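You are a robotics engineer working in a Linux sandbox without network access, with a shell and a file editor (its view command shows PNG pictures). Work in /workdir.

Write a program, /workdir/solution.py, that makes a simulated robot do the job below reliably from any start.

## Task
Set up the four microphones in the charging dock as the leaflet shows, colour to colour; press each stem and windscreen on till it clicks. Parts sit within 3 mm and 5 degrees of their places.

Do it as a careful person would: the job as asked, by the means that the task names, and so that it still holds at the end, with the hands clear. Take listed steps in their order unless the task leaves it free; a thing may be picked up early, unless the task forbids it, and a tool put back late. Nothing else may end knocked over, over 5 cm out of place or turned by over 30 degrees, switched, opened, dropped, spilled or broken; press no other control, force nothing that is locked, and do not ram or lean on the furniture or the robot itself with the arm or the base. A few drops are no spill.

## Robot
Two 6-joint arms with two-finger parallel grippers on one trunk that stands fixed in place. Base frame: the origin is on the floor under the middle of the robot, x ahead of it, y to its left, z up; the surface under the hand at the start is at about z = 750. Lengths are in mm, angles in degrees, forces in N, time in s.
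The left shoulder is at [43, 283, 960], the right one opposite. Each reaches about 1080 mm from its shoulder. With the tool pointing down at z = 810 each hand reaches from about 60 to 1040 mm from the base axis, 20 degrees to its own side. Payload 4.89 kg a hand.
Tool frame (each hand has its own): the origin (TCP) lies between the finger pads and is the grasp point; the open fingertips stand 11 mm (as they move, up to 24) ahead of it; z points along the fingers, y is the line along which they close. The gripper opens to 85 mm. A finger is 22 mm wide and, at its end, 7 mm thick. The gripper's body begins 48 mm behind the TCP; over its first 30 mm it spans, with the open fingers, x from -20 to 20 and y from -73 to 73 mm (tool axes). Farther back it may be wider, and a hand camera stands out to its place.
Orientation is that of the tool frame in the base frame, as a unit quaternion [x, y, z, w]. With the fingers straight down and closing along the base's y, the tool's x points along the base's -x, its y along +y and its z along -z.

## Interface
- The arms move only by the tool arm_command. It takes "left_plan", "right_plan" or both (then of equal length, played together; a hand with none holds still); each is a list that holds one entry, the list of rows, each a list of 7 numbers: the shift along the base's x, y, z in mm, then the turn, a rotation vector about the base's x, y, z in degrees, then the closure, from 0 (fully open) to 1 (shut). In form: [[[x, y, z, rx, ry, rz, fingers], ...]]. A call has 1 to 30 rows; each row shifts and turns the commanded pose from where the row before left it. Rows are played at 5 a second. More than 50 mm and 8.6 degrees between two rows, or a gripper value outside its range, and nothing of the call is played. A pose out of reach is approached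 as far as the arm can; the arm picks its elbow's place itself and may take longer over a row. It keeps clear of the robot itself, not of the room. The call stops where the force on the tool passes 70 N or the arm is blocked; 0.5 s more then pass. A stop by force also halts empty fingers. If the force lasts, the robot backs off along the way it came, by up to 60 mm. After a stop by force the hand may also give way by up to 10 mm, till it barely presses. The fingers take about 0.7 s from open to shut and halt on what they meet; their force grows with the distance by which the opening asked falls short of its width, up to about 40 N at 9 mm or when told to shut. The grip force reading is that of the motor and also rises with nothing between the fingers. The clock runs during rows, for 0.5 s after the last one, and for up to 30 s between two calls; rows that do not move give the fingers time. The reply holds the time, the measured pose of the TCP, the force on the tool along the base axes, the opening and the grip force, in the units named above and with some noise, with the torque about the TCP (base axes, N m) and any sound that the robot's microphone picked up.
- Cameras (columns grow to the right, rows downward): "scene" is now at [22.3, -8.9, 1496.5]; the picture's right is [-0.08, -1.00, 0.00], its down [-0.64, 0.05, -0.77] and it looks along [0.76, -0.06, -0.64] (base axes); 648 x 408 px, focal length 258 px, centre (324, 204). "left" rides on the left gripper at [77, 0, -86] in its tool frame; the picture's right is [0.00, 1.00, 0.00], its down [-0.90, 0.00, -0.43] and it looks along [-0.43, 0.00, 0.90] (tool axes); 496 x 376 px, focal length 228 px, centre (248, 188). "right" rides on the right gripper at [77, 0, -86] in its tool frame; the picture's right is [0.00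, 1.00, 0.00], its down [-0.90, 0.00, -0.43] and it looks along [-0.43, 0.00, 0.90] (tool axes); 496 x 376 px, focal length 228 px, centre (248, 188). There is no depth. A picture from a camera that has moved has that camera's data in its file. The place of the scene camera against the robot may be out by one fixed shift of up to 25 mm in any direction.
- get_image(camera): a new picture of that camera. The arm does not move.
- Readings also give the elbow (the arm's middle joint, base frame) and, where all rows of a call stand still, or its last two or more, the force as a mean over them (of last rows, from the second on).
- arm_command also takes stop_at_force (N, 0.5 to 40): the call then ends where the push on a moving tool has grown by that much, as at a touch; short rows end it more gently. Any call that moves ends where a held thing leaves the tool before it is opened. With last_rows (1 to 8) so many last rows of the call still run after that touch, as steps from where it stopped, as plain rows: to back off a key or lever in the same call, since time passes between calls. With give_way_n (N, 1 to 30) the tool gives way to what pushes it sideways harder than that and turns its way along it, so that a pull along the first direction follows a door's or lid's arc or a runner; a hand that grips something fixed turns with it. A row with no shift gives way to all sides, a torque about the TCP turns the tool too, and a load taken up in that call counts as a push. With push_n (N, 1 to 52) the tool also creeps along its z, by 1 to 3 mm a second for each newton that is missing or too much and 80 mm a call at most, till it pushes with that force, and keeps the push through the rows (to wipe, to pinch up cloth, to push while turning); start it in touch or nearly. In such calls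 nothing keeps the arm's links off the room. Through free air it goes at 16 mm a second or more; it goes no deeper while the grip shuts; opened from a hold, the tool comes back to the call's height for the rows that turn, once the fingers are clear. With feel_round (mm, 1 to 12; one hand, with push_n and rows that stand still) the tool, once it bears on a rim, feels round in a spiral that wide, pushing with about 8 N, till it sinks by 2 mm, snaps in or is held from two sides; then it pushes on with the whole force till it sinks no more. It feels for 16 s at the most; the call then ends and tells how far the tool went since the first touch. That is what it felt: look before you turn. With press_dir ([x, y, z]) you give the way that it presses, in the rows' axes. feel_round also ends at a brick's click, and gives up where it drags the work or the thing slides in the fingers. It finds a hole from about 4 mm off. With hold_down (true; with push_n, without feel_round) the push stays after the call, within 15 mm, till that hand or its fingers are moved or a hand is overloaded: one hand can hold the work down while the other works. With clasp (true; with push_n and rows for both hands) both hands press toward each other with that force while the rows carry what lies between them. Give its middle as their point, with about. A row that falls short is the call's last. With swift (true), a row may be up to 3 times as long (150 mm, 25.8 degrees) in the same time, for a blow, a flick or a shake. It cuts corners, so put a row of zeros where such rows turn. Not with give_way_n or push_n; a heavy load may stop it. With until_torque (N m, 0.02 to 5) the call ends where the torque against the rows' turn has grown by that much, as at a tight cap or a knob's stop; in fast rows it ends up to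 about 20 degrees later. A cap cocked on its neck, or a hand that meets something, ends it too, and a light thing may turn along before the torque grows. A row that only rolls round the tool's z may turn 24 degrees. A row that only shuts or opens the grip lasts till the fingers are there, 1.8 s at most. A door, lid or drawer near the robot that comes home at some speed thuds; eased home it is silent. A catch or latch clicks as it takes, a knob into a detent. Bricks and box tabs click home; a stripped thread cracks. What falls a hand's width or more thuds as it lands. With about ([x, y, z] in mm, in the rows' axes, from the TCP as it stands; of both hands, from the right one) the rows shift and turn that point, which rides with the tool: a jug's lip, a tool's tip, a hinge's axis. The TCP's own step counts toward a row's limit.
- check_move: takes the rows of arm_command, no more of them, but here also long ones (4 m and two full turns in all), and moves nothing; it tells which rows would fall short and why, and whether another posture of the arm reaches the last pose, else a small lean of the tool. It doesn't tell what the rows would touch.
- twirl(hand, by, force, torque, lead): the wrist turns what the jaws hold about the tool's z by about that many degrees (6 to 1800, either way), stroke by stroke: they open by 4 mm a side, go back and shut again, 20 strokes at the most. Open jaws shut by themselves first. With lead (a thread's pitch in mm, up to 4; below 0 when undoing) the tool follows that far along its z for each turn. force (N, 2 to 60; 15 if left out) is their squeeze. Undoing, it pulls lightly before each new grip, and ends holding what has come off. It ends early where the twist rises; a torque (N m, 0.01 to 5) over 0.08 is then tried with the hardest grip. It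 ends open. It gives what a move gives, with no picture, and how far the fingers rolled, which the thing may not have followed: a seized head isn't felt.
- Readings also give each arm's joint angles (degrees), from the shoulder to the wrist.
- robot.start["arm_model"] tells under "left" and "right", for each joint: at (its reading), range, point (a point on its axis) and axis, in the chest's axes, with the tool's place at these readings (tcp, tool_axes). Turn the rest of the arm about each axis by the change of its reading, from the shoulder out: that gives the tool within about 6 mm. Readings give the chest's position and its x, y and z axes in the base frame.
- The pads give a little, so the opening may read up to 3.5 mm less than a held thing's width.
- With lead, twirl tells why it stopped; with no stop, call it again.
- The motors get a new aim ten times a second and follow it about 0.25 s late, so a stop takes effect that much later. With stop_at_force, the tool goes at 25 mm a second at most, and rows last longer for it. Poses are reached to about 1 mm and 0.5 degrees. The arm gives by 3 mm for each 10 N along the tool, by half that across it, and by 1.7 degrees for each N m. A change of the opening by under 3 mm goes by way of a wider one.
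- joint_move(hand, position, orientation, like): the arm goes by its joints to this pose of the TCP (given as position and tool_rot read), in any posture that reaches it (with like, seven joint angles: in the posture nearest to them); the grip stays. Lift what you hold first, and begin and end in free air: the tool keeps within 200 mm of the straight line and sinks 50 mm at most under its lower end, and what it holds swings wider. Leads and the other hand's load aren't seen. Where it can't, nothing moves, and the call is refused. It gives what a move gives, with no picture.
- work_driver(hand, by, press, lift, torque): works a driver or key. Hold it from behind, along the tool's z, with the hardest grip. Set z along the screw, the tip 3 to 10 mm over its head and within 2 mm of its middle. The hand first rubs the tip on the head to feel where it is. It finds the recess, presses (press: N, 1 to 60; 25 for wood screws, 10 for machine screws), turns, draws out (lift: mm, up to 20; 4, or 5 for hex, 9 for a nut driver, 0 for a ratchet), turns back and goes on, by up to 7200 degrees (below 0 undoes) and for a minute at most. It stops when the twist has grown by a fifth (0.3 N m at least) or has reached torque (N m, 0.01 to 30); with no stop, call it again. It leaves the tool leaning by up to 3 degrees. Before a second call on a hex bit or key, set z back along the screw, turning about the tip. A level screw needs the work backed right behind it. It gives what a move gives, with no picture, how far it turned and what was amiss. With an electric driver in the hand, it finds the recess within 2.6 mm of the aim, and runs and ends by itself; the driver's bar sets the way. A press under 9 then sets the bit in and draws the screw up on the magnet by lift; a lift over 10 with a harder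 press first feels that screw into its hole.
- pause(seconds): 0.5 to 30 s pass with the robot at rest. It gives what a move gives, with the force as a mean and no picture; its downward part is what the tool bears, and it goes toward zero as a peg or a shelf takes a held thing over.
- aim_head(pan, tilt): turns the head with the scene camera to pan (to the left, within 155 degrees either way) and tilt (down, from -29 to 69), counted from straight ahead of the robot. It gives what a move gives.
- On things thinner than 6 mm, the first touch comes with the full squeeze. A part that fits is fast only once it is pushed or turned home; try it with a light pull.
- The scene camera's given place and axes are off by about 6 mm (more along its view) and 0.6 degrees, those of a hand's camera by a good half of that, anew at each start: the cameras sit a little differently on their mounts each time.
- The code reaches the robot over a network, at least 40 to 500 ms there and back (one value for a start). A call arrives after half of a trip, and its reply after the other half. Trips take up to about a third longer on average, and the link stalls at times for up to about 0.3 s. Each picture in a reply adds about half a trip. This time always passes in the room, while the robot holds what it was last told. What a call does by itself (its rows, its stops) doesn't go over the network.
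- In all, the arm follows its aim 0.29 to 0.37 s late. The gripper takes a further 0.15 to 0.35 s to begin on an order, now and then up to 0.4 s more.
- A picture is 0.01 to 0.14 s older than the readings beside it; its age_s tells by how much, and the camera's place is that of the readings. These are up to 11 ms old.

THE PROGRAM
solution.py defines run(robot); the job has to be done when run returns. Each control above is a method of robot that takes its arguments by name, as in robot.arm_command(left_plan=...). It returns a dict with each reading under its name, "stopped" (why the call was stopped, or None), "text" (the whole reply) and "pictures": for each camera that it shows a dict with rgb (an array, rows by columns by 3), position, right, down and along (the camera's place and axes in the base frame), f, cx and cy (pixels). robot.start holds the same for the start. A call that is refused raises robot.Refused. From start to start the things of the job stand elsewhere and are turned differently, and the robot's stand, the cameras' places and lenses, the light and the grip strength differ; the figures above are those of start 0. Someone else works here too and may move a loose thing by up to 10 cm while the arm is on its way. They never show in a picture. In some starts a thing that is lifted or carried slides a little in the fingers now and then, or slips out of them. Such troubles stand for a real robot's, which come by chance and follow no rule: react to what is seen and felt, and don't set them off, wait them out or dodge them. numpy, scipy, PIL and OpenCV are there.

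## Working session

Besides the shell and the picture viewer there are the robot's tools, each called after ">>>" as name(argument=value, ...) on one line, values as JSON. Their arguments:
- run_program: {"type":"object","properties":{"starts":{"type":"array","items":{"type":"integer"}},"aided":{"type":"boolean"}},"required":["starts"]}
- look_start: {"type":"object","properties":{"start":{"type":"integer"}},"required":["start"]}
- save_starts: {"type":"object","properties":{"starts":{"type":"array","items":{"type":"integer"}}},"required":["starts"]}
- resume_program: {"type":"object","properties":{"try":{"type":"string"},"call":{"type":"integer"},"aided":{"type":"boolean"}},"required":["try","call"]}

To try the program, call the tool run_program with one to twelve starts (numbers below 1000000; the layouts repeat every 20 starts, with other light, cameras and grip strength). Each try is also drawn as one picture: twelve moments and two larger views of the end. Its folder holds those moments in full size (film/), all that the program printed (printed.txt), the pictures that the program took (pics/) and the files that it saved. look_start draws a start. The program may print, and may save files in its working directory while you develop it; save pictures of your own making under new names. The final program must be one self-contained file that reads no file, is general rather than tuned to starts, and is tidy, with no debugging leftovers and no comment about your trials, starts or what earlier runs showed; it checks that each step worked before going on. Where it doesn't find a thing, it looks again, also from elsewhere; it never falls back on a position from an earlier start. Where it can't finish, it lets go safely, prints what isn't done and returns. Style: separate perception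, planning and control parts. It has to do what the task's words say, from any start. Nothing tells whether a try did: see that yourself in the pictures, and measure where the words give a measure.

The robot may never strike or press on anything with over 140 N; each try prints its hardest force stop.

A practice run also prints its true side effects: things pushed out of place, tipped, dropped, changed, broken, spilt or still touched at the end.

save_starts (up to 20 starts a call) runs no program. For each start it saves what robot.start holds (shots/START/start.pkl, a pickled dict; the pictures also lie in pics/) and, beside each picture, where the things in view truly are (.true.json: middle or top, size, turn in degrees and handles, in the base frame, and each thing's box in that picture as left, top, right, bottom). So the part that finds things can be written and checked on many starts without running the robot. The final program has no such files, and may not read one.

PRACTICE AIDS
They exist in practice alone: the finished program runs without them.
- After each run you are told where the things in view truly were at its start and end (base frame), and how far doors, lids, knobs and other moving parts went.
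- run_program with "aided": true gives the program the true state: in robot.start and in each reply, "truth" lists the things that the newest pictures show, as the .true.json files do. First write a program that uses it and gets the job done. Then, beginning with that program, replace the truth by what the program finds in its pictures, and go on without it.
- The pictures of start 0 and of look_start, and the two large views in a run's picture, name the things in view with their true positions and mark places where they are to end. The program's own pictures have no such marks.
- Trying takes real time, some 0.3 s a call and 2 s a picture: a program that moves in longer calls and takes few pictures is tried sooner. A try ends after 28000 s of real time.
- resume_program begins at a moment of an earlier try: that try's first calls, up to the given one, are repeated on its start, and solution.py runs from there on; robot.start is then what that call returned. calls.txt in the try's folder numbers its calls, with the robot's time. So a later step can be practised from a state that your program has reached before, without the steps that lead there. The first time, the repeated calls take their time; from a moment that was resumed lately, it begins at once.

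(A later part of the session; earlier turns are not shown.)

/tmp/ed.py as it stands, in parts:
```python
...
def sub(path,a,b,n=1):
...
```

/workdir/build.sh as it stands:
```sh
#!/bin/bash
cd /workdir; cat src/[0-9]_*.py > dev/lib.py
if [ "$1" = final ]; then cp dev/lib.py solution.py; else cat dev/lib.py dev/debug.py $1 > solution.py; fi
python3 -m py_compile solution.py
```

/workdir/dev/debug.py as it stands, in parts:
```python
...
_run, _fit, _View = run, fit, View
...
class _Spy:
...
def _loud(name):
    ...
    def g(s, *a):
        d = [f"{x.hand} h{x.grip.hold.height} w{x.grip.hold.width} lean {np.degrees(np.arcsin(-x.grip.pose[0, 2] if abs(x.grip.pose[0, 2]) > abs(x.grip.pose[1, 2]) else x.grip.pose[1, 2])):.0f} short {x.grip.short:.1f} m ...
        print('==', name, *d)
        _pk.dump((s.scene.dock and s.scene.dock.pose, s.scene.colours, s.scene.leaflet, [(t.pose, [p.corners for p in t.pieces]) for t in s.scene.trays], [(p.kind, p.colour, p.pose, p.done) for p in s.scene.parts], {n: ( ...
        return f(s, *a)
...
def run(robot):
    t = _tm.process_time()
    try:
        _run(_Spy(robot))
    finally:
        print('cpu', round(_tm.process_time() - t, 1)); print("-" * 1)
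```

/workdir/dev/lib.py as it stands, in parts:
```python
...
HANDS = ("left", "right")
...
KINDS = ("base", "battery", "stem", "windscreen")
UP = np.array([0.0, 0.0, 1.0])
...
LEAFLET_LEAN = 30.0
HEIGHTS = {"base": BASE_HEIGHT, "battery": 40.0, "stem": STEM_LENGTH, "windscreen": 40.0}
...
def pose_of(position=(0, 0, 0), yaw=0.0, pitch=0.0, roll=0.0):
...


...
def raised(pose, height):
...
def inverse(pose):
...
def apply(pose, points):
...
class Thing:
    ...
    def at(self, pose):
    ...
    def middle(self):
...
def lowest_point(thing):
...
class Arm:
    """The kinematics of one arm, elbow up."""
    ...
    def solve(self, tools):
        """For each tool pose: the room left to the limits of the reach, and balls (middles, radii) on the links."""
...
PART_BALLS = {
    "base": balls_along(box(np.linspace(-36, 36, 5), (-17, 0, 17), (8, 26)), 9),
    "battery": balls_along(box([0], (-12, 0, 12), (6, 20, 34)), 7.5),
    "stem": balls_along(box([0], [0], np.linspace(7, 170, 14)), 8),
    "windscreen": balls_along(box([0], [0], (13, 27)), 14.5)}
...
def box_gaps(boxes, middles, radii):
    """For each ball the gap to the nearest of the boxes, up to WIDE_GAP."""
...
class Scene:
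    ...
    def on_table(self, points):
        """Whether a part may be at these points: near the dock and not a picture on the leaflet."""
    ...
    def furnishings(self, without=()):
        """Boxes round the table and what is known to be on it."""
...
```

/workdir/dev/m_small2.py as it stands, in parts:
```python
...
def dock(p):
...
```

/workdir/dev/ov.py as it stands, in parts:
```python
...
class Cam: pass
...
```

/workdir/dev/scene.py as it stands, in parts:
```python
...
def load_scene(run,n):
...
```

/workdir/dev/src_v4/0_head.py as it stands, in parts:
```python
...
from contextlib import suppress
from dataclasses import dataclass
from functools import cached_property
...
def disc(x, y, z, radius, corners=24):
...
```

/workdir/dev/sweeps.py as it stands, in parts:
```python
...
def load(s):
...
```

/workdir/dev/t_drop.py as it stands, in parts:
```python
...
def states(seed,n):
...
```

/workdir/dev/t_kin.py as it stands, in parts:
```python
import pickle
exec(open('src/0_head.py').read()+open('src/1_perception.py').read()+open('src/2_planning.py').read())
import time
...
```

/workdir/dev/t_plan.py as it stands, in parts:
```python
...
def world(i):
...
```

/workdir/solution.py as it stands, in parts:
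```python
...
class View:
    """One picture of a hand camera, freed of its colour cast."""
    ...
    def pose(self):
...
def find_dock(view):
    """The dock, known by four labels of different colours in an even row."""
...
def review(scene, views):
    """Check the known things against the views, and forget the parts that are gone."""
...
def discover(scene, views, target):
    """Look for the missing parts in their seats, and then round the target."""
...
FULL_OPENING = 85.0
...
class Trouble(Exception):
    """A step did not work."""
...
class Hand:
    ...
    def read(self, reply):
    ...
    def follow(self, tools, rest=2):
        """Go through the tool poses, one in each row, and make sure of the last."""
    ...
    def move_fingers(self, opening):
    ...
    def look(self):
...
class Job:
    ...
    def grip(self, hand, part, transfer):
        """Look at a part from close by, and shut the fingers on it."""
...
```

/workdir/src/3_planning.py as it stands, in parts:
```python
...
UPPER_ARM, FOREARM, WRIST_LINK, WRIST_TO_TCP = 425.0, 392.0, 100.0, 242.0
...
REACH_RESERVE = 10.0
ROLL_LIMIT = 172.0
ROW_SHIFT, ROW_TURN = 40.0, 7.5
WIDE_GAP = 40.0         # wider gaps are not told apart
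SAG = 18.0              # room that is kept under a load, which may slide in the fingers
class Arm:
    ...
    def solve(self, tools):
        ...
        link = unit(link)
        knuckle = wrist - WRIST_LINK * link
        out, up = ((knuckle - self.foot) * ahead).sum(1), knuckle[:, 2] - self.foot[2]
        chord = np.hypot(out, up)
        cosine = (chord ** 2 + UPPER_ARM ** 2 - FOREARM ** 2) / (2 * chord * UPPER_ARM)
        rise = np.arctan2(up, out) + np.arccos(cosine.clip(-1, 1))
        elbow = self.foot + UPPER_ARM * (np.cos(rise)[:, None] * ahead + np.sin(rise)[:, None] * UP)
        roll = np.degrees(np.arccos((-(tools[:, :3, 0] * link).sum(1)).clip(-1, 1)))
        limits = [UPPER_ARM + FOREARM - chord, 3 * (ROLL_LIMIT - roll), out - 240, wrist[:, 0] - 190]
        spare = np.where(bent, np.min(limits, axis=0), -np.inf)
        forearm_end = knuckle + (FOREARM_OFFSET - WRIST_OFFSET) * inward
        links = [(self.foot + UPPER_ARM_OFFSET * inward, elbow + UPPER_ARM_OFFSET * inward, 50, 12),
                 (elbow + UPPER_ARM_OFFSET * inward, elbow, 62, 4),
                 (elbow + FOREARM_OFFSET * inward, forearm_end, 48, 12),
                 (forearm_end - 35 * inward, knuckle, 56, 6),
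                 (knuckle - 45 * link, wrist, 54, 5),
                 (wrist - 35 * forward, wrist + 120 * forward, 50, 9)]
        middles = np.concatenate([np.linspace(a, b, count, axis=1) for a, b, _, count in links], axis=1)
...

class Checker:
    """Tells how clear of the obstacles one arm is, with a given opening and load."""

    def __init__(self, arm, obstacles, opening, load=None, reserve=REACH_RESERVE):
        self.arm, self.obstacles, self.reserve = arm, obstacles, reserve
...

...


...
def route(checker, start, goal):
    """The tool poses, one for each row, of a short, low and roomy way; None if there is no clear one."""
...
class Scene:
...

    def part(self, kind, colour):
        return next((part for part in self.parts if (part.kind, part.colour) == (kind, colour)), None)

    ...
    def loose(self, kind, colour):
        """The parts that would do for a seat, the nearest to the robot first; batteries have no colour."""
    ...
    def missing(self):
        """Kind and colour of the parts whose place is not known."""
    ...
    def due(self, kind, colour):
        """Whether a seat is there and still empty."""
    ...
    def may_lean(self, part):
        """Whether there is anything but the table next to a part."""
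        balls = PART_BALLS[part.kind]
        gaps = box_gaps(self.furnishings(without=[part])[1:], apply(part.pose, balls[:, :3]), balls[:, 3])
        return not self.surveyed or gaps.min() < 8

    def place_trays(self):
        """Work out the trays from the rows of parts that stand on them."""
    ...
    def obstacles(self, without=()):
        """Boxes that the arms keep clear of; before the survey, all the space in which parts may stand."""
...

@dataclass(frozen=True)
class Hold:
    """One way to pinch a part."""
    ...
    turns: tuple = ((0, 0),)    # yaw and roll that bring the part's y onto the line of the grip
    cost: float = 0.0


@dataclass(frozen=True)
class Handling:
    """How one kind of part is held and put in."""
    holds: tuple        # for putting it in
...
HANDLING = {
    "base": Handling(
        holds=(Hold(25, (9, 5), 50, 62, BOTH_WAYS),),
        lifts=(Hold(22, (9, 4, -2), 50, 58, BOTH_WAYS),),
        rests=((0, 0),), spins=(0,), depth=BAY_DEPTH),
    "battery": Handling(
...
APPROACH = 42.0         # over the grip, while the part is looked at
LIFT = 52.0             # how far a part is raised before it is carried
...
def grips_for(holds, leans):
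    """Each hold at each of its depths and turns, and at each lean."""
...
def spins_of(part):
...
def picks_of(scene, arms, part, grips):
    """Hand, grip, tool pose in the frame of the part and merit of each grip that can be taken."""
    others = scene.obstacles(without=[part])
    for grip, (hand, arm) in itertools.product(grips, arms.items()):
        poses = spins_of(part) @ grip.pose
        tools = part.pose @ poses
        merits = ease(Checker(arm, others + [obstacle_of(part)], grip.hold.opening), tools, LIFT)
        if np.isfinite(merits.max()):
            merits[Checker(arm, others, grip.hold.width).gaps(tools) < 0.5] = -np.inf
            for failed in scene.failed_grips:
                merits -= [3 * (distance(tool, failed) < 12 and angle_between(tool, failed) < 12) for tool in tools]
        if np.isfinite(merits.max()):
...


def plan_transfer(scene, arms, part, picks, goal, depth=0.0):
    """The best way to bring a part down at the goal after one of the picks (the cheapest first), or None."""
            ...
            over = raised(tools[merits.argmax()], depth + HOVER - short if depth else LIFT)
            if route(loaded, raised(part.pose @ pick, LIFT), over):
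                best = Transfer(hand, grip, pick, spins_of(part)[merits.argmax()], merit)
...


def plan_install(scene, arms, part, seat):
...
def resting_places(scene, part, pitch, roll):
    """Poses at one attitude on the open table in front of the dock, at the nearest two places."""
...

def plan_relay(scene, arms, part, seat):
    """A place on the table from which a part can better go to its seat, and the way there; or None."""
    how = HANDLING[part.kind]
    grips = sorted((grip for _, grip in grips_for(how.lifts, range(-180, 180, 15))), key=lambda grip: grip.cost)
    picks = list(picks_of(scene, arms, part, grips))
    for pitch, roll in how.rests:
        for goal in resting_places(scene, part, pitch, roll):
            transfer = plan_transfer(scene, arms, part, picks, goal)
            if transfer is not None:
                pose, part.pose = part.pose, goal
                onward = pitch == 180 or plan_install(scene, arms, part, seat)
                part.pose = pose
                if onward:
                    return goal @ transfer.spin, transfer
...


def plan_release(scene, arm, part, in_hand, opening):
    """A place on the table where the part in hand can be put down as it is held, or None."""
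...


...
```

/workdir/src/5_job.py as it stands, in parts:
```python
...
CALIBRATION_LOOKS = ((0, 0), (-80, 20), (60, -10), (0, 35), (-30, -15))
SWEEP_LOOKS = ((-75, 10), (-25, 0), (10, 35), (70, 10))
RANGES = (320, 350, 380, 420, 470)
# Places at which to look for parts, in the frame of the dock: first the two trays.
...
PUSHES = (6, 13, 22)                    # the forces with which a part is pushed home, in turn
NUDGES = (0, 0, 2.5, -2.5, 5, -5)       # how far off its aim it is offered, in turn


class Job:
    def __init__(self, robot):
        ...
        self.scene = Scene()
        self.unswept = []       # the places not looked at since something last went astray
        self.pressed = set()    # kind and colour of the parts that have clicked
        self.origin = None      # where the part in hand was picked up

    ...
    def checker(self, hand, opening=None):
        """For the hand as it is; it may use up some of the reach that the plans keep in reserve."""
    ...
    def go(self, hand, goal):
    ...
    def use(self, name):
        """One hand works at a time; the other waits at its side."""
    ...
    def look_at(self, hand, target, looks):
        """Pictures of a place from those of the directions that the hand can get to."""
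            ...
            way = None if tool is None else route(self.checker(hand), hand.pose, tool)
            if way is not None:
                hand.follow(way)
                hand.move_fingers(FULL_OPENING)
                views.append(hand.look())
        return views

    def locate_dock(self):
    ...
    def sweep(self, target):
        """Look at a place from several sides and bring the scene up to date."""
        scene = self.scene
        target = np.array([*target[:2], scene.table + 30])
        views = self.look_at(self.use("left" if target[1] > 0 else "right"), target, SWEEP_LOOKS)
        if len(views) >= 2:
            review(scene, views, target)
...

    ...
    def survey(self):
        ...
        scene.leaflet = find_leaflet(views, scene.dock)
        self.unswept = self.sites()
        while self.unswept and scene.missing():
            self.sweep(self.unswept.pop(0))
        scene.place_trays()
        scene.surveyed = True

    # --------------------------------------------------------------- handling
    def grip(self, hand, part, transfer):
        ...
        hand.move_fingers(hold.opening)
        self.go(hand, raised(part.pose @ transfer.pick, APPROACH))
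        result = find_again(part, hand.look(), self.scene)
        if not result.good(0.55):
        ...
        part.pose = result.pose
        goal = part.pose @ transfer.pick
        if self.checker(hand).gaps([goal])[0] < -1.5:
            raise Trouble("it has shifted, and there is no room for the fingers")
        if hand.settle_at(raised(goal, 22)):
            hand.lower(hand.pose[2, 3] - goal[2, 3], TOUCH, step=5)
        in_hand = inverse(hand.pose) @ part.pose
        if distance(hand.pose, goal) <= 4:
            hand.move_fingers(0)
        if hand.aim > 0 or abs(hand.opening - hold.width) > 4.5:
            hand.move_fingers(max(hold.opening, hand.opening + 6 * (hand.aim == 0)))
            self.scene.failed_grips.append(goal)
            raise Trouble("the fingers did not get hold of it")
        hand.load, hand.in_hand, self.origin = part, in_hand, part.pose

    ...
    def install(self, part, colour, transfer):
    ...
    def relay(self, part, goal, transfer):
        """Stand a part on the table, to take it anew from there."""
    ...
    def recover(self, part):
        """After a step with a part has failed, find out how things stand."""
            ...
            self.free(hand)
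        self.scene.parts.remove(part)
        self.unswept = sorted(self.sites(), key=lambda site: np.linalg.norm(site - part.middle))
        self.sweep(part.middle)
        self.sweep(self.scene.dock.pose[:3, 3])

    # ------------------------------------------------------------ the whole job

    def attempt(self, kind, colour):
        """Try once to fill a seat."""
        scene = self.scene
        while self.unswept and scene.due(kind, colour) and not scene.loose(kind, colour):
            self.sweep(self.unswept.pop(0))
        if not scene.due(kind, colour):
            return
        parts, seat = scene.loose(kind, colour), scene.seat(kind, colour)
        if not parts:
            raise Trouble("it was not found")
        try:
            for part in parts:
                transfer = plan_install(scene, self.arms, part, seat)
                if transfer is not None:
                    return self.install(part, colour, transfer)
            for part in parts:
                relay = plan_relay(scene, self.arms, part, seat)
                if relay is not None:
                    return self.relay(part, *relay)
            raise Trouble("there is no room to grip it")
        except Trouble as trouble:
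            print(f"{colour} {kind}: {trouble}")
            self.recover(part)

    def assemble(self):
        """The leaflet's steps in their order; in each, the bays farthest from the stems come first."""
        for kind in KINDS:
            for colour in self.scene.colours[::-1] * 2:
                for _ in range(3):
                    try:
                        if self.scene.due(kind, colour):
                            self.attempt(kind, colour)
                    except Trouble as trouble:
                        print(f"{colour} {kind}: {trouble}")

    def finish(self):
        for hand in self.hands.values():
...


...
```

```bash
cd /workdir && export OMP_NUM_THREADS=1 OPENBLAS_NUM_THREADS=1 && python3 - <<'E'
import sys; sys.path.insert(0,'dev')
from ed import sub
P='src/3_planning.py'
sub(P,"""        limits = [UPPER_ARM + FOREARM - chord, 3 * (ROLL_LIMIT - roll), out - 240, wrist[:, 0] - 190]
""","""        limits = [UPPER_ARM + FOREARM - chord, 3 * (ROLL_LIMIT - roll), out - NEAREST,
                  wrist[:, 0] - NEAREST, tools[:, 0, 3] - NEAREST]
""")
sub(P,"ROLL_LIMIT = 172.0\n","ROLL_LIMIT = 172.0\nNEAREST = 245.0         # how near to the trunk a hand may come\n")
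sub(P,'''def plan_relay(scene, arms, part, seat):
    """A place on the table from which a part can better go to its seat, and the way there; or None."""
    how = HANDLING[part.kind]
    grips = sorted((grip for _, grip in grips_for(how.lifts, range(-180, 180, 15))), key=lambda grip: grip.cost)
    picks = list(picks_of(scene, arms, part, grips))
    for pitch, roll in how.rests:
        for goal in resting_places(scene, part, pitch, roll):
            transfer = plan_transfer(scene, arms, part, picks, goal)
            if transfer is not None:
                pose, part.pose = part.pose, goal
                onward = pitch == 180 or plan_install(scene, arms, part, seat)
                part.pose = pose
''','''def plan_relay(scene, arms, part, seat=None):
    """A place on the table for a part, from which it can better go to a seat, and the way there; or None."""
    how = HANDLING[part.kind]
    grips = sorted((grip for _, grip in grips_for(how.lifts, range(-180, 180, 15))), key=lambda grip: grip.cost)
    picks = list(picks_of(scene, arms, part, grips))
    for pitch, roll in how.rests:
        for goal in resting_places(scene, part, pitch, roll):
            transfer = plan_transfer(scene, arms, part, picks, goal)
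            if transfer is not None:
                pose, part.pose = part.pose, goal
                onward = seat is None or pitch == 180 or plan_install(scene, arms, part, seat)
                part.pose = pose
''')
sub(P,'''def plan_release(''','''def can_lift(scene, arms, part):
    grips = (grip for _, grip in grips_for(HANDLING[part.kind].lifts, range(-180, 180, 15)))
    return any(picks_of(scene, arms, part, grips))


def in_the_way(scene, arms, part):
    """The one or two loose parts next to a part that keep the fingers from it."""
    near = [other for other in scene.parts if other is not part and not other.done
            and np.linalg.norm((other.middle - part.middle)[:2]) < 110]
    near = sorted(near, key=lambda other: np.linalg.norm((other.middle - part.middle)[:2]))[:4]
    for group in [*itertools.combinations(near, 1), *itertools.combinations(near, 2)]:
        cleared = copy(scene)
        cleared.parts = [other for other in scene.parts if other not in group]
        if can_lift(cleared, arms, part):
            return group
    return ()


def plan_release(''')
sub('src/0_head.py',"from dataclasses","from copy import copy\nfrom dataclasses")
E
./build.sh final; cp dev/sol_012.py solution.py; cat > /tmp/x.py <<'E'
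import sys; sys.path.insert(0,'dev')
from t_drop import *
for k,i,sc,arms,p,seat,lev in states(int(sys.argv[1]),int(sys.argv[2])):
    if p.kind=='base': continue
    t=time.time()
    if plan_install(sc,arms,p,seat) or plan_relay(sc,arms,p,seat): print(k,p.kind,'ok',flush=True); continue
    t1=time.time(); lift=can_lift(sc,arms,p); g=in_the_way(sc,arms,p) if not lift else (); t2=time.time()
    print(k,'lay',i,p,(p.middle-sc.dock.pose[:3,3]).round(),'lev',lev,'up',p.pose[2,:3].round(),'lift',lift,'way',[(str(o),bool(plan_relay(sc,arms,o))) for o in g],round(t1-t),round(t2-t1),round(time.time()-t2),flush=True)
E
(timeout 550 python3 /tmp/x.py 1 120 > /tmp/s0.txt 2>&1 &); timeout 550 python3 /tmp/x.py 2 120 > /tmp/s1.txt 2>&1; sleep 3; cat /tmp/s0.txt /tmp/s1.txt | grep -v ok$; cat /tmp/s0.txt /tmp/s1.txt | grep ok$ | cut -d' ' -f2 | sort | uniq -c
```

```text
1 lay 16 blue stem [ 76.  19. -14.] lev 750 up [-1. -0.  0.] lift False way [] 1 1 0
23 lay 3 red battery [ 80. 205.  21.] lev 786.01 up [-1. -0.  0.] lift False way [('yellow stem', True)] 0 0 4
39 lay 14 red battery [ 75. 210.  21.] lev 786.01 up [-1.  0.  0.] lift False way [('blue stem', True)] 1 0 4
97 lay 13 green windscreen [143. 190.  -7.] lev 750 up [-1.  0.  0.] lift False way [] 1 1 0
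35 lay 18 green windscreen [112. -17.  -7.] lev 750 up [-1.  0.  0.] lift False way [] 1 1 0
80 lay 12 red battery [163. 127.  -1.] lev 750 up [-0.  0. -1.] lift False way [('blue stem', True)] 0 0 3
111 lay 19 red windscreen [162.  22.  -7.] lev 750 up [-1.  0.  0.] lift False way [] 1 0 0
119 lay 18 blue battery [ 75. 182.  35.] lev 786.01 up [-0.  0. -1.] lift False way [('yellow stem', True)] 0 0 4
     46 battery
     57 stem
     61 windscreen
```

```bash
cd /workdir && export OMP_NUM_THREADS=1 OPENBLAS_NUM_THREADS=1 && cat > /tmp/x.py <<'E'
import sys; sys.path.insert(0,'dev')
from t_drop import *
import dataclasses as dc
kind=sys.argv[1]; rng=np.random.default_rng(0); R={}
for k in range(60):
    i=int(rng.integers(20)); st,sc=world(i); arms={h:Arm(h,st) for h in HANDS}; step=KINDS.index(kind)*4+int(rng.integers(4))
    lx=rng.uniform(172,222); sc.leaflet=sc.dock.pose@pose_of((lx,0,-22),rng.uniform(-9,9))@pose_of(pitch=LEAFLET_LEAN)
    for j,(kd,c) in enumerate(itertools.product(KINDS,sc.colours[::-1])):
        p=sc.part(kd,c); seat=sc.seat(kd,c)
        if j==step: break
        p.pose=seat; p.done=True
    while True:
        pose=pose_of(apply(sc.dock.pose,(rng.uniform(60,lx),rng.uniform(-200,200),0)),rng.uniform(-180,180),90)@pose_of(-HEIGHTS[kind]/2*UP)
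        pose=raised(pose,750.5-lowest_point(p.at(pose))); B=PART_BALLS[kind]
        if box_gaps(sc.furnishings([p])[1:],apply(pose,B[:,:3]),B[:,3]).min()>-5*0 and sc.on_table(p.at(pose).middle): break
    p.pose=pose; r='lift' if can_lift(sc,arms,p) else None
    if r is None:
        for d in (15,30,45):
            for s in (1,-1):
                m=pose_of(p.middle); p.pose=m@pose_of(yaw=s*d)@inverse(m)@pose
                if r is None and can_lift(sc,arms,p): r=f'turn{d}'
    R[r]=R.get(r,0)+1
    if r!='lift': print(k,i,step%4,(p.middle-sc.dock.pose[:3,3]).round(),'leaf',round(lx),'axis',round(np.degrees(np.arctan2(pose[1,2],pose[0,2]))%180),r,flush=True)
print(R)
E
(timeout 550 python3 /tmp/x.py stem > /tmp/s0.txt 2>&1 &); timeout 550 python3 /tmp/x.py windscreen > /tmp/s1.txt 2>&1; sleep 20; cat /tmp/s0.txt /tmp/s1.txt
```

```text
3 1 1 [179. 169. -14.] leaf 209 axis 96 None
4 8 2 [ 70.  -0. -14.] leaf 194 axis 88 turn15
6 5 2 [119.   3. -14.] leaf 188 axis 104 turn15
8 11 2 [152.  23. -14.] leaf 177 axis 80 turn30
9 15 2 [138.  34. -14.] leaf 173 axis 84 turn30
14 11 2 [138. -64. -14.] leaf 191 axis 109 turn15
15 4 2 [146.   6. -14.] leaf 203 axis 120 turn45
17 5 1 [153.  -6. -14.] leaf 183 axis 75 turn30
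18 5 1 [119.  83. -14.] leaf 216 axis 83 turn15
22 17 1 [ 159. -121.  -14.] leaf 188 axis 106 turn15
24 8 1 [141. -19. -14.] leaf 174 axis 109 turn30
26 12 2 [133.  33. -14.] leaf 214 axis 97 turn15
29 0 0 [156.  72. -14.] leaf 196 axis 96 turn30
46 16 3 [139.  72. -14.] leaf 208 axis 55 turn15
47 6 1 [109.  71. -14.] leaf 175 axis 103 turn30
49 19 2 [ 96.  90. -14.] leaf 182 axis 68 turn15
50 17 3 [158. -66. -14.] leaf 210 axis 90 turn30
52 19 1 [177. -11. -14.] leaf 204 axis 85 None
53 16 1 [ 89.  55. -14.] leaf 178 axis 106 turn15
{'lift': 41, None: 2, 'turn15': 9, 'turn30': 7, 'turn45': 1}
1 11 3 [ 87. 145.  -8.] leaf 213 axis 15 turn15
2 1 1 [77. 68. -8.] leaf 193 axis 53 turn15
11 7 0 [192.  -8.  -8.] leaf 221 axis 84 None
12 17 3 [145. -23.  -8.] leaf 218 axis 155 None
13 13 0 [173.   5.  -8.] leaf 209 axis 154 None
18 16 1 [190. -34.  -8.] leaf 217 axis 119 None
24 15 2 [82. 69. -8.] leaf 176 axis 70 turn15
27 11 0 [133.  -1.  -8.] leaf 176 axis 59 turn15
29 4 0 [174.  -4.  -8.] leaf 201 axis 176 None
31 15 2 [127. 151.  -8.] leaf 218 axis 31 turn45
34 7 2 [189. -30.  -8.] leaf 213 axis 173 turn30
36 11 2 [109.  35.  -8.] leaf 177 axis 44 turn15
37 5 3 [164.  28.  -8.] leaf 206 axis 117 turn15
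39 14 3 [77. 90. -8.] leaf 194 axis 101 turn45
40 19 0 [135. 160.  -8.] leaf 215 axis 31 turn45
41 3 2 [147. -55.  -8.] leaf 188 axis 119 turn15
42 12 3 [156.  23.  -8.] leaf 182 axis 80 turn15
47 2 2 [120. -29.  -8.] leaf 176 axis 15 turn15
53 5 2 [152.  34.  -8.] leaf 193 axis 84 turn15
{'lift': 41, 'turn15': 10, None: 5, 'turn45': 3, 'turn30': 1}
```

```bash
cd /workdir && export OMP_NUM_THREADS=1 OPENBLAS_NUM_THREADS=1 && python3 - <<'E'
import sys; sys.path.insert(0,'dev')
from ed import sub
P='src/3_planning.py'
sub('src/0_head.py',"import dataclass\n","import dataclass, replace\n")
sub(P,"""    cost: float = 0.0


@dataclass(frozen=True)
class Handling:""","""    cost: float = 0.0
    twist: float = 0.0  # by how much the fingers come down askew, and turn the part as they shut


@dataclass(frozen=True)
class Handling:""")
sub(P,'''@dataclass
class Transfer:''','''def lifting_grips(kind, askew=0):
    """The grips with which a kind of part can be picked up, however it lies."""
    holds = [replace(hold, opening=hold.opening + 0.55 * askew, twist=twist)
             for hold in HANDLING[kind].lifts for twist in {askew, -askew}]
    return sorted((grip for _, grip in grips_for(holds, range(-180, 180, 15))), key=lambda grip: grip.cost)


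def gripped(part, hold):
    """The pose of a part once the fingers have shut on it."""
    about = pose_of(apply(part.pose, hold.height * UP))
    return about @ pose_of(yaw=hold.twist) @ inverse(about) @ part.pose


@dataclass
class Transfer:''')
sub(P,'''    others = scene.obstacles(without=[part])
    for grip, (hand, arm) in itertools.product(grips, arms.items()):
        poses = spins_of(part) @ grip.pose
        tools = part.pose @ poses
''','''    others = scene.obstacles(without=[part])
    least_room = min(part_gap(others, part), 0) - 1
    for grip, (hand, arm) in itertools.product(grips, arms.items()):
        held = part.at(gripped(part, grip.hold))
        if grip.hold.twist and part_gap(others, held) < least_room:
            continue
        poses = spins_of(part) @ grip.pose
        tools = held.pose @ poses
''')
sub(P,"if route(loaded, raised(part.pose @ pick, LIFT), over):","if route(loaded, raised(gripped(part, grip.hold) @ pick, LIFT), over):")
sub(P,'''class Checker:''','''def part_gap(boxes, part):
    balls = PART_BALLS[part.kind]
    return box_gaps(boxes, apply(part.pose, balls[:, :3]), balls[:, 3]).min()


class Checker:''')
sub(P,'''        balls = PART_BALLS[part.kind]
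        gaps = box_gaps(self.furnishings(without=[part])[1:], apply(part.pose, balls[:, :3]), balls[:, 3])
        return not self.surveyed or gaps.min() < 8
''','''        return not self.surveyed or part_gap(self.furnishings(without=[part])[1:], part) < 8
''')
a=open(P).read(); i=a.index('def plan_relay('); j=a.index('def plan_release(')
a=a[:i]+'''def plan_relay(scene, arms, part, seat=None):
    """A place on the table for a part, from which it can better go to a seat, and the way there; or None."""
    for askew in (0, 15, 30):
        picks = list(picks_of(scene, arms, part, lifting_grips(part.kind, askew)))
        for pitch, roll in HANDLING[part.kind].rests if picks else ():
            for goal in resting_places(scene, part, pitch, roll):
                transfer = plan_transfer(scene, arms, part, picks, goal)
                if transfer is None:
                    continue
                moved = part.at(goal)
                if seat is None or pitch == 180 or plan_install(scene.altered([part], [moved]), arms, moved, seat):
                    return goal @ transfer.spin, transfer
    return None


def in_the_way(scene, arms, part):
    """The fewest loose neighbours, two at most, that have to go before a part can be picked up."""
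    def apart(other):
        return np.linalg.norm((other.middle - part.middle)[:2])

    near = sorted((other for other in scene.parts if not other.done and 0 < apart(other) < 110), key=apart)
    for size in range(3):
        for group in itertools.combinations(near[:4], size):
            if any(picks_of(scene.altered(group), arms, part, lifting_grips(part.kind))):
                return group
    return ()


def plan_step(scene, arms, parts, seat):
    """The next step toward filling a seat with one of the parts, or None.

    It is the part to move, its place on the table (None if it goes straight
    to the seat) and the transfer.
    """
    for part in parts:
        if transfer := plan_install(scene, arms, part, seat):
            return part, None, transfer
    for part in parts:
        if relay := plan_relay(scene, arms, part, seat):
            return part, *relay
    for neighbour in in_the_way(scene, arms, parts[0]):
        if relay := plan_relay(scene, arms, neighbour):
            return neighbour, *relay
    return None


'''+a[j:]
open(P,'w').write(a)
sub(P,'''    def part(self, kind, colour):''','''    def altered(self, without, added=()):
        """The scene as it would be with some parts gone and others added."""
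        scene = copy(self)
        scene.parts = [part for part in self.parts if part not in without] + list(added)
        return scene

    def part(self, kind, colour):''')
P='src/5_job.py'
sub(P,"""SWEEP_LOOKS = ((-75, 10), (-25, 0), (10, 35), (70, 10))
""","""SWEEP_LOOKS = (((-75, 10), (-25, 0), (10, 35), (70, 10)),       # the first time,
               ((-95, 15), (-45, 30), (15, -10), (50, 15)),     # the second,
               ((-60, -10), (-10, 15), (40, 35), (90, 10)))     # and the third
""")
sub(P,"""        self.unswept = []       # the places not looked at since something last went astray
""","""        self.swept = []         # the places that have been looked at
        self.unswept = []       # those at which a missing part is still to be looked for
""")
sub(P,"""            if way is not None:
                hand.follow(way)
                hand.move_fingers(FULL_OPENING)
                views.append(hand.look())
""","""            if way is not None:
                with suppress(Trouble):
                    hand.follow(way)
                    hand.move_fingers(FULL_OPENING)
                    views.append(hand.look())
""")
sub(P,'''        """Look at a place from several sides and bring the scene up to date."""''','''        """Look at a place from several sides, other ones than the last time, and bring the scene up to date."""''')
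sub(P,"""        views = self.look_at(self.use("left" if target[1] > 0 else "right"), target, SWEEP_LOOKS)
""","""        repeats = sum(np.linalg.norm(target - earlier) < 100 for earlier in self.swept)
        self.swept.append(target)
        hand = self.use("left" if target[1] > 0 else "right")
        views = self.look_at(hand, target, SWEEP_LOOKS[repeats % len(SWEEP_LOOKS)])
""")
sub(P,"""        self.unswept = self.sites()
        while self.unswept and scene.missing():
            self.sweep(self.unswept.pop(0))
        scene.place_trays()
        scene.surveyed = True
""","""        for site in self.sites()[:2] * 2 + self.sites()[2:]:
            if scene.missing():
                self.sweep(site)
        scene.place_trays()
        scene.surveyed = True
""")
sub(P,"""        self.go(hand, raised(part.pose @ transfer.pick, APPROACH))
""","""        self.go(hand, raised(gripped(part, hold) @ transfer.pick, APPROACH))
""")
sub(P,"""        goal = part.pose @ transfer.pick
        if self.checker(hand).gaps([goal])[0] < -1.5:
            raise Trouble("it has shifted, and there is no room for the fingers")
""","""        goal = gripped(part, hold) @ transfer.pick
        self.scene.failed_grips.append(goal)        # till it has worked
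        if self.checker(hand).gaps([goal])[0] < -1.5:
            raise Trouble("it has shifted, and there is no room for the fingers")
""")
sub(P,"""        in_hand = inverse(hand.pose) @ part.pose
""","""        in_hand = inverse(hand.pose) @ gripped(part, hold)
""")
sub(P,"""        if hand.aim > 0 or abs(hand.opening - hold.width) > 4.5:
            hand.move_fingers(max(hold.opening, hand.opening + 6 * (hand.aim == 0)))
            self.scene.failed_grips.append(goal)
            raise Trouble("the fingers did not get hold of it")
""","""        if hand.aim > 0 or not -4.5 < hand.opening - hold.width < 4.5 + 0.2 * abs(hold.twist):
            hand.move_fingers(max(hold.opening, hand.opening + 6 * (hand.aim == 0)))
            raise Trouble("the fingers did not get hold of it")
        self.scene.failed_grips.pop()
""")
a=open(P).read(); i=a.index('        self.scene.parts.remove(part)\n'); j=a.index('    def finish(')
a=a[:i]+'''        self.scene.parts.remove(part)
        sites = sorted(self.sites(), key=lambda site: np.linalg.norm(site - part.middle))
        self.unswept = [*sites[:3], *disc(*part.middle, 80, 3), *sites[3:], *sites[:4] * 2]
        self.sweep(part.middle)
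        self.sweep(self.scene.dock.pose[:3, 3])

    # ------------------------------------------------------------ the whole job

    def attempt(self, kind, colour):
        """Take one step toward filling a seat; it is trouble only if there is none to take."""
        scene = self.scene
        while self.unswept and scene.due(kind, colour) and not scene.loose(kind, colour):
            self.sweep(self.unswept.pop(0))
        if not scene.due(kind, colour):
            return
        parts = scene.loose(kind, colour)
        if not parts:
            raise Trouble("it was not found")
        step = plan_step(scene, self.arms, parts, scene.seat(kind, colour))
        if step is None:
            self.recover(parts[0])
            raise Trouble("there is no room to grip it")
        part, place, transfer = step
        try:
            if place is None:
                self.install(part, colour, transfer)
            else:
                self.relay(part, place, transfer)
        except Trouble as trouble:
            print(f"{part}: {trouble}")
            self.recover(part)

    def assemble(self):
        """The leaflet's steps in their order; in each, the bays farthest from the stems come first."""
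        self.unswept = self.sites()
        for kind in KINDS:
            for colour in self.scene.colours[::-1] * ROUNDS:
                try:
                    for _ in range(ATTEMPTS):
                        self.attempt(kind, colour)
                except Trouble as trouble:
                    print(f"{colour} {kind}: {trouble}")

'''+a[j:]
open(P,'w').write(a)
sub(P,"""NUDGES = (0, 0, 2.5, -2.5, 5, -5)       # how far off its aim it is offered, in turn
""","""NUDGES = (0, 0, 2.5, -2.5, 5, -5)       # how far off its aim it is offered, in turn
ROUNDS, ATTEMPTS = 3, 4                 # how often each seat has its turn, and the steps in a turn
""")
sub(P,"""    except Trouble as trouble:
        print(trouble)
    finally:
        job.finish()
""","""    except Exception as error:      # whatever went wrong, the hands are still to let go and get clear
        print(f"Stopped: {error!r}")
    job.finish()
""")
E
./build.sh final; cp dev/sol_012.py solution.py; cat > /tmp/x2.py <<'E'
import sys; sys.path.insert(0,'dev')
from scene import *
# blank and noisy pictures must not raise
run='runs/013_start14'; sc=load_scene(run,491); sc.parts=[]
for mode in ('blank','black','noise','one'):
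    views=[]
    for n in (493,495):
        d=pickle.load(open(f'{run}/v{n:03d}.pkl','rb')); c=Cam(); c.stated=d['stated']; c.mount=d['mount']; P=dict(d['picture'])
        if mode!='one' or n==493: P['rgb']={'black':np.zeros,'noise':lambda s:np.random.rand(*s)*255}.get(mode,lambda s:np.full(s,128))((376,496,3)).astype(np.uint8)
        views.append(View(P,c,85))
    t=np.array([800,-170,780.]); review(sc,views,t); discover(sc,views,t); print(mode,[str(p) for p in sc.parts],find_dock(views[0]))
E
python3 /tmp/x2.py; cat > /tmp/x3.py <<'E'
import sys; sys.path.insert(0,'dev')
from t_drop import *
kind=sys.argv[1]; rng=np.random.default_rng(0); R={}
for k in range(60):
    i=int(rng.integers(20)); st,sc=world(i); arms={h:Arm(h,st) for h in HANDS}; step=KINDS.index(kind)*4+int(rng.integers(4))
    lx=rng.uniform(172,222); sc.leaflet=sc.dock.pose@pose_of((lx,0,-22),rng.uniform(-9,9))@pose_of(pitch=LEAFLET_LEAN)
    for j,(kd,c) in enumerate(itertools.product(KINDS,sc.colours[::-1])):
        p=sc.part(kd,c); seat=sc.seat(kd,c)
        if j==step: break
        p.pose=seat; p.done=True
    while True:
        pose=pose_of(apply(sc.dock.pose,(rng.uniform(60,lx),rng.uniform(-200,200),0)),rng.uniform(-180,180),90)@pose_of(-HEIGHTS[kind]/2*UP)
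        pose=raised(pose,750.5-lowest_point(p.at(pose))); B=PART_BALLS[kind]
        if box_gaps(sc.furnishings([p])[1:],apply(pose,B[:,:3]),B[:,3]).min()>-5*0 and sc.on_table(p.at(pose).middle): break
    p.pose=pose; t=time.time(); s=plan_step(sc,arms,[p],seat)
    r='NONE' if s is None else 'other' if s[0] is not p else 'direct' if s[1] is None else f'relay{abs(s[2].grip.hold.twist)}'
    R[r]=R.get(r,0)+1
    if r not in ('direct','relay0'): print(k,i,step%4,(p.middle-sc.dock.pose[:3,3]).round(),'leaf',round(lx),'axis',round(np.degrees(np.arctan2(pose[1,2],pose[0,2]))%180),r,round(time.time()-t),'s',flush=True)
print(R)
E
(timeout 500 python3 /tmp/x3.py stem > /tmp/s0.txt 2>&1 &); timeout 500 python3 /tmp/x3.py windscreen > /tmp/s1.txt 2>&1; sleep 20; cat /tmp/s0.txt /tmp/s1.txt
```

```text
blank [] None
black [] None
noise [] None
one [] None
3 1 1 [179. 169. -14.] leaf 209 axis 96 NONE 3 s
4 8 2 [ 70.  -0. -14.] leaf 194 axis 88 NONE 2 s
9 15 2 [138.  34. -14.] leaf 173 axis 84 NONE 3 s
15 4 2 [146.   6. -14.] leaf 203 axis 120 NONE 3 s
17 5 1 [153.  -6. -14.] leaf 183 axis 75 relay15 6 s
22 17 1 [ 159. -121.  -14.] leaf 188 axis 106 NONE 3 s
29 0 0 [156.  72. -14.] leaf 196 axis 96 NONE 3 s
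46 16 3 [139.  72. -14.] leaf 208 axis 55 NONE 3 s
47 6 1 [109.  71. -14.] leaf 175 axis 103 NONE 3 s
52 19 1 [177. -11. -14.] leaf 204 axis 85 NONE 2 s
53 16 1 [ 89.  55. -14.] leaf 178 axis 106 NONE 3 s
{'relay0': 10, 'direct': 39, 'NONE': 10, 'relay15': 1}
1 11 3 [ 87. 145.  -8.] leaf 213 axis 15 NONE 4 s
2 1 1 [77. 68. -8.] leaf 193 axis 53 NONE 4 s
11 7 0 [192.  -8.  -8.] leaf 221 axis 84 NONE 3 s
12 17 3 [145. -23.  -8.] leaf 218 axis 155 NONE 3 s
13 13 0 [173.   5.  -8.] leaf 209 axis 154 NONE 3 s
18 16 1 [190. -34.  -8.] leaf 217 axis 119 NONE 3 s
24 15 2 [82. 69. -8.] leaf 176 axis 70 relay15 6 s
25 13 2 [ 85. -45.  -8.] leaf 202 axis 23 relay15 48 s
29 4 0 [174.  -4.  -8.] leaf 201 axis 176 NONE 3 s
31 15 2 [127. 151.  -8.] leaf 218 axis 31 NONE 4 s
34 7 2 [189. -30.  -8.] leaf 213 axis 173 relay30 6 s
36 11 2 [109.  35.  -8.] leaf 177 axis 44 relay30 9 s
37 5 3 [164.  28.  -8.] leaf 206 axis 117 relay15 5 s
39 14 3 [77. 90. -8.] leaf 194 axis 101 NONE 4 s
40 19 0 [135. 160.  -8.] leaf 215 axis 31 NONE 4 s
41 3 2 [147. -55.  -8.] leaf 188 axis 119 relay15 7 s
42 12 3 [156.  23.  -8.] leaf 182 axis 80 NONE 4 s
47 2 2 [120. -29.  -8.] leaf 176 axis 15 relay15 9 s
53 5 2 [152.  34.  -8.] leaf 193 axis 84 relay15 4 s
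{'relay0': 31, 'NONE': 11, 'direct': 10, 'relay15': 6, 'relay30': 2}
```

```bash
cd /workdir && export OMP_NUM_THREADS=1 OPENBLAS_NUM_THREADS=1 && cmp solution.py dev/sol_012.py && grep -n "def plan_step\|def lifting_grips\|def gripped" src/3_planning.py && cat > /tmp/x4.py <<'E'
import sys; sys.path.insert(0,'dev')
from t_drop import *
import lib
kind=sys.argv[1]; want=set(map(int,sys.argv[2:])); rng=np.random.default_rng(0)
for k in range(60):
    i=int(rng.integers(20)); st,sc=world(i); arms={h:Arm(h,st) for h in HANDS}; step=KINDS.index(kind)*4+int(rng.integers(4))
    lx=rng.uniform(172,222); sc.leaflet=sc.dock.pose@pose_of((lx,0,-22),rng.uniform(-9,9))@pose_of(pitch=LEAFLET_LEAN)
    for j,(kd,c) in enumerate(itertools.product(KINDS,sc.colours[::-1])):
        p=sc.part(kd,c); seat=sc.seat(kd,c)
        if j==step: break
        p.pose=seat; p.done=True
    while True:
        pose=pose_of(apply(sc.dock.pose,(rng.uniform(60,lx),rng.uniform(-200,200),0)),rng.uniform(-180,180),90)@pose_of(-HEIGHTS[kind]/2*UP)
        pose=raised(pose,750.5-lowest_point(p.at(pose))); B=PART_BALLS[kind]
        if box_gaps(sc.furnishings([p])[1:],apply(pose,B[:,:3]),B[:,3]).min()>-5*0 and sc.on_table(p.at(pose).middle): break
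    p.pose=pose
    if k not in want: continue
    out=[]
    for askew in (0,15,30,45):
        holds=[replace(h,opening=h.opening+0.55*askew,twist=t) for h in HANDLING[kind].lifts for t in {askew,-askew}]
        G=[g for _,g in grips_for(holds,range(-180,180,5))]
        out.append(len(list(picks_of(sc,arms,p,G))))
    # what limits the aligned grips?
    best=None; obs=sc.obstacles([p])
    for g in lifting_grips(kind):
        for h,arm in arms.items():
            T=p.pose@spins_of(p)@g.pose; sp,L,rad=arm.solve(T); ch=Checker(arm,obs,g.hold.opening)
            for n in np.flatnonzero(sp>-15):
                gl=box_gaps(obs,L[n],rad).min(); gt=box_gaps(obs,apply(T[n],ch.balls[:,:3]),ch.balls[:,3]).min(); m=min(sp[n]-10,gl,gt)
                if best is None or m>best[0]: best=m,round(sp[n]),round(gl),round(gt),h
    print(k,p.middle.round(),'fine picks',out,'best (spare,links,tool)',best and best[1:],flush=True)
E
(timeout 500 python3 /tmp/x4.py stem 3 4 9 15 22 29 46 47 52 53 > /tmp/s0.txt 2>&1 &); timeout 500 python3 /tmp/x4.py windscreen 1 2 11 12 13 18 29 31 39 40 42 > /tmp/s1.txt 2>&1; sleep 10; cat /tmp/s0.txt /tmp/s1.txt
```

```text
478:def lifting_grips(kind, askew=0):
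485:def gripped(part, hold):
610:def plan_step(scene, arms, parts, seat):
3 [985. -16. 758.] fine picks [0, 0, 0, 0] best (spare,links,tool) (29, -2, -6, 'right')
4 [876. -85. 758.] fine picks [0, 0, 0, 0] best (spare,links,tool) (66, -3, -5, 'right')
9 [944. -51. 758.] fine picks [0, 0, 0, 0] best (spare,links,tool) (48, 4, 0, 'right')
15 [952. -79. 758.] fine picks [0, 0, 0, 0] best (spare,links,tool) (76, 9, -6, 'left')
22 [965.  -6. 758.] fine picks [0, 0, 0, 0] best (spare,links,tool) (13, 0, 0, 'left')
29 [962. -13. 758.] fine picks [0, 0, 2, 0] best (spare,links,tool) (15, 2, 0, 'right')
46 [945. -13. 758.] fine picks [0, 0, 2, 6] best (spare,links,tool) (16, 6, 4, 'right')
47 [915. -14. 758.] fine picks [4, 8, 0, 0] best (spare,links,tool) (42, -1, 2, 'left')
52 [983. -96. 758.] fine picks [0, 0, 0, 0] best (spare,links,tool) (46, -2, -5, 'right')
53 [895. -30. 758.] fine picks [4, 12, 10, 2] best (spare,links,tool) (13, 2, 4, 'right')
1 [893.  60. 764.] fine picks [1, 0, 0, 0] best (spare,links,tool) (17, 13, -2, 'left')
2 [ 883. -117.  764.] fine picks [0, 0, 96, 0] best (spare,links,tool) (18, 1, -1, 'right')
11 [998. -93. 764.] fine picks [0, 0, 2, 0] best (spare,links,tool) (60, -2, -5, 'right')
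12 [951.  92. 764.] fine picks [0, 0, 48, 52] best (spare,links,tool) (32, -4, -3, 'right')
13 [979. -80. 764.] fine picks [96, 0, 0, 0] best (spare,links,tool) (51, 1, -3, 'right')
18 [ 996. -119.  764.] fine picks [0, 0, 0, 0] best (spare,links,tool) (77, 9, -5, 'right')
29 [980. -89. 764.] fine picks [0, 0, 0, 0] best (spare,links,tool) (69, 8, -5, 'right')
31 [933.  66. 764.] fine picks [0, 0, 0, 0] best (spare,links,tool) (26, -2, -4, 'left')
39 [883. -45. 764.] fine picks [0, 0, 0, 0] best (spare,links,tool) (20, -2, 4, 'right')
40 [941.  75. 764.] fine picks [0, 0, 0, 0] best (spare,links,tool) (22, 2, -5, 'left')
42 [962. -12. 764.] fine picks [0, 0, 0, 0] best (spare,links,tool) (54, 9, -3, 'left')
```

```bash
cd /workdir && export OMP_NUM_THREADS=1 OPENBLAS_NUM_THREADS=1 && python3 - <<'E'
import sys; sys.path.insert(0,'dev')
from ed import sub
P='src/3_planning.py'
sub(P,'def lifting_grips(kind, askew=0):','def lifting_grips(kind, askew=0, lean_step=15):')
sub(P,"""    return sorted((grip for _, grip in grips_for(holds, range(-180, 180, 15))), key=lambda grip: grip.cost)
""","""    return sorted((grip for _, grip in grips_for(holds, range(-180, 180, lean_step))), key=lambda grip: grip.cost)
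""")
sub(P,"""    for askew in (0, 15, 30):
        picks = list(picks_of(scene, arms, part, lifting_grips(part.kind, askew)))
""","""    for askew, lean_step in ((0, 15), (0, 5), (15, 5), (30, 5)):
        picks = list(picks_of(scene, arms, part, lifting_grips(part.kind, askew, lean_step)))
""")
D='dev/debug.py'
sub(D,"m{x.merit:.1f}\"","tw{x.grip.hold.twist} m{x.merit:.1f}\"")
sub(D,"""        _run(_Spy(robot))
""","""        _run(_Spy(robot))
""")
E
cat >> dev/debug.py <<'E'
import traceback as _tb
def _traced(name):
    f = getattr(Job, name)
    def g(s, *a):
        try: return f(s, *a)
        except Trouble: raise
        except Exception: print(_tb.format_exc()); raise
    setattr(Job, name, g)
for _n in ('survey', 'assemble', 'finish'): _traced(_n)
E
./build.sh final; (python3 dev/t_survey.py 0 > /tmp/s0.txt 2>&1 &); python3 dev/t_survey.py 1 > /tmp/s1.txt 2>&1; sleep 20; cat /tmp/s0.txt /tmp/s1.txt; python3 dev/t_stuck.py runs/013_start14 runs/013_start16; cp -r src dev/src_v5
```

```text
runs/010_start11 2 sweeps 16 missing [] [('battery', array([703., 202., 791.]), np.float64(2.0), 0)] 25 s
runs/010_start3 2 sweeps 16 missing [] [] 23 s
runs/010_start8 2 sweeps 16 missing [] [] 24 s
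runs/011_start13 2 sweeps 16 missing [] [] 26 s
runs/011_start15 2 sweeps 16 missing [] [] 26 s
runs/013_start13 2 sweeps 16 missing [] [] 28 s
runs/013_start15 2 sweeps 16 missing [] [] 29 s
runs/010_start12 2 sweeps 16 missing [] [] 26 s
runs/010_start5 2 sweeps 16 missing [] [] 24 s
runs/010_start9 2 sweeps 16 missing [] [('red stem', array([774., 107., 862.]), np.float64(2.0), 0), ('blue stem', array([930., 113., 862.]), np.float64(2.1), 0), ('green stem', array([696., 104., 862.]), np.float64(2.0), 0)] 24 s
runs/011_start14 2 sweeps 16 missing [] [] 27 s
runs/011_start16 2 sweeps 16 missing [] [('blue stem', array([945., 107., 862.]), np.float64(2.2), 0)] 28 s
runs/013_start14 2 sweeps 16 missing [] [] 30 s
runs/013_start16 2 sweeps 16 missing [] [('blue stem', array([945., 107., 862.]), np.float64(2.4), 0), ('yellow stem', array([867., 104., 862.]), np.float64(2.0), 0), ('battery', array([942., 194., 791.]), np.float64(2.0), 0)] 26 s
runs/013_start16 997 red stem [605.  -0. 758.] 91 direct left h165 w11.2 tool [605.  94. 777.  90.  41.  -0.] m1.8 3.9
```

```bash
cd /workdir && ./build.sh final && cp solution.py dev/sol_015.py && wc -l solution.py
```

```text
2007 solution.py
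```

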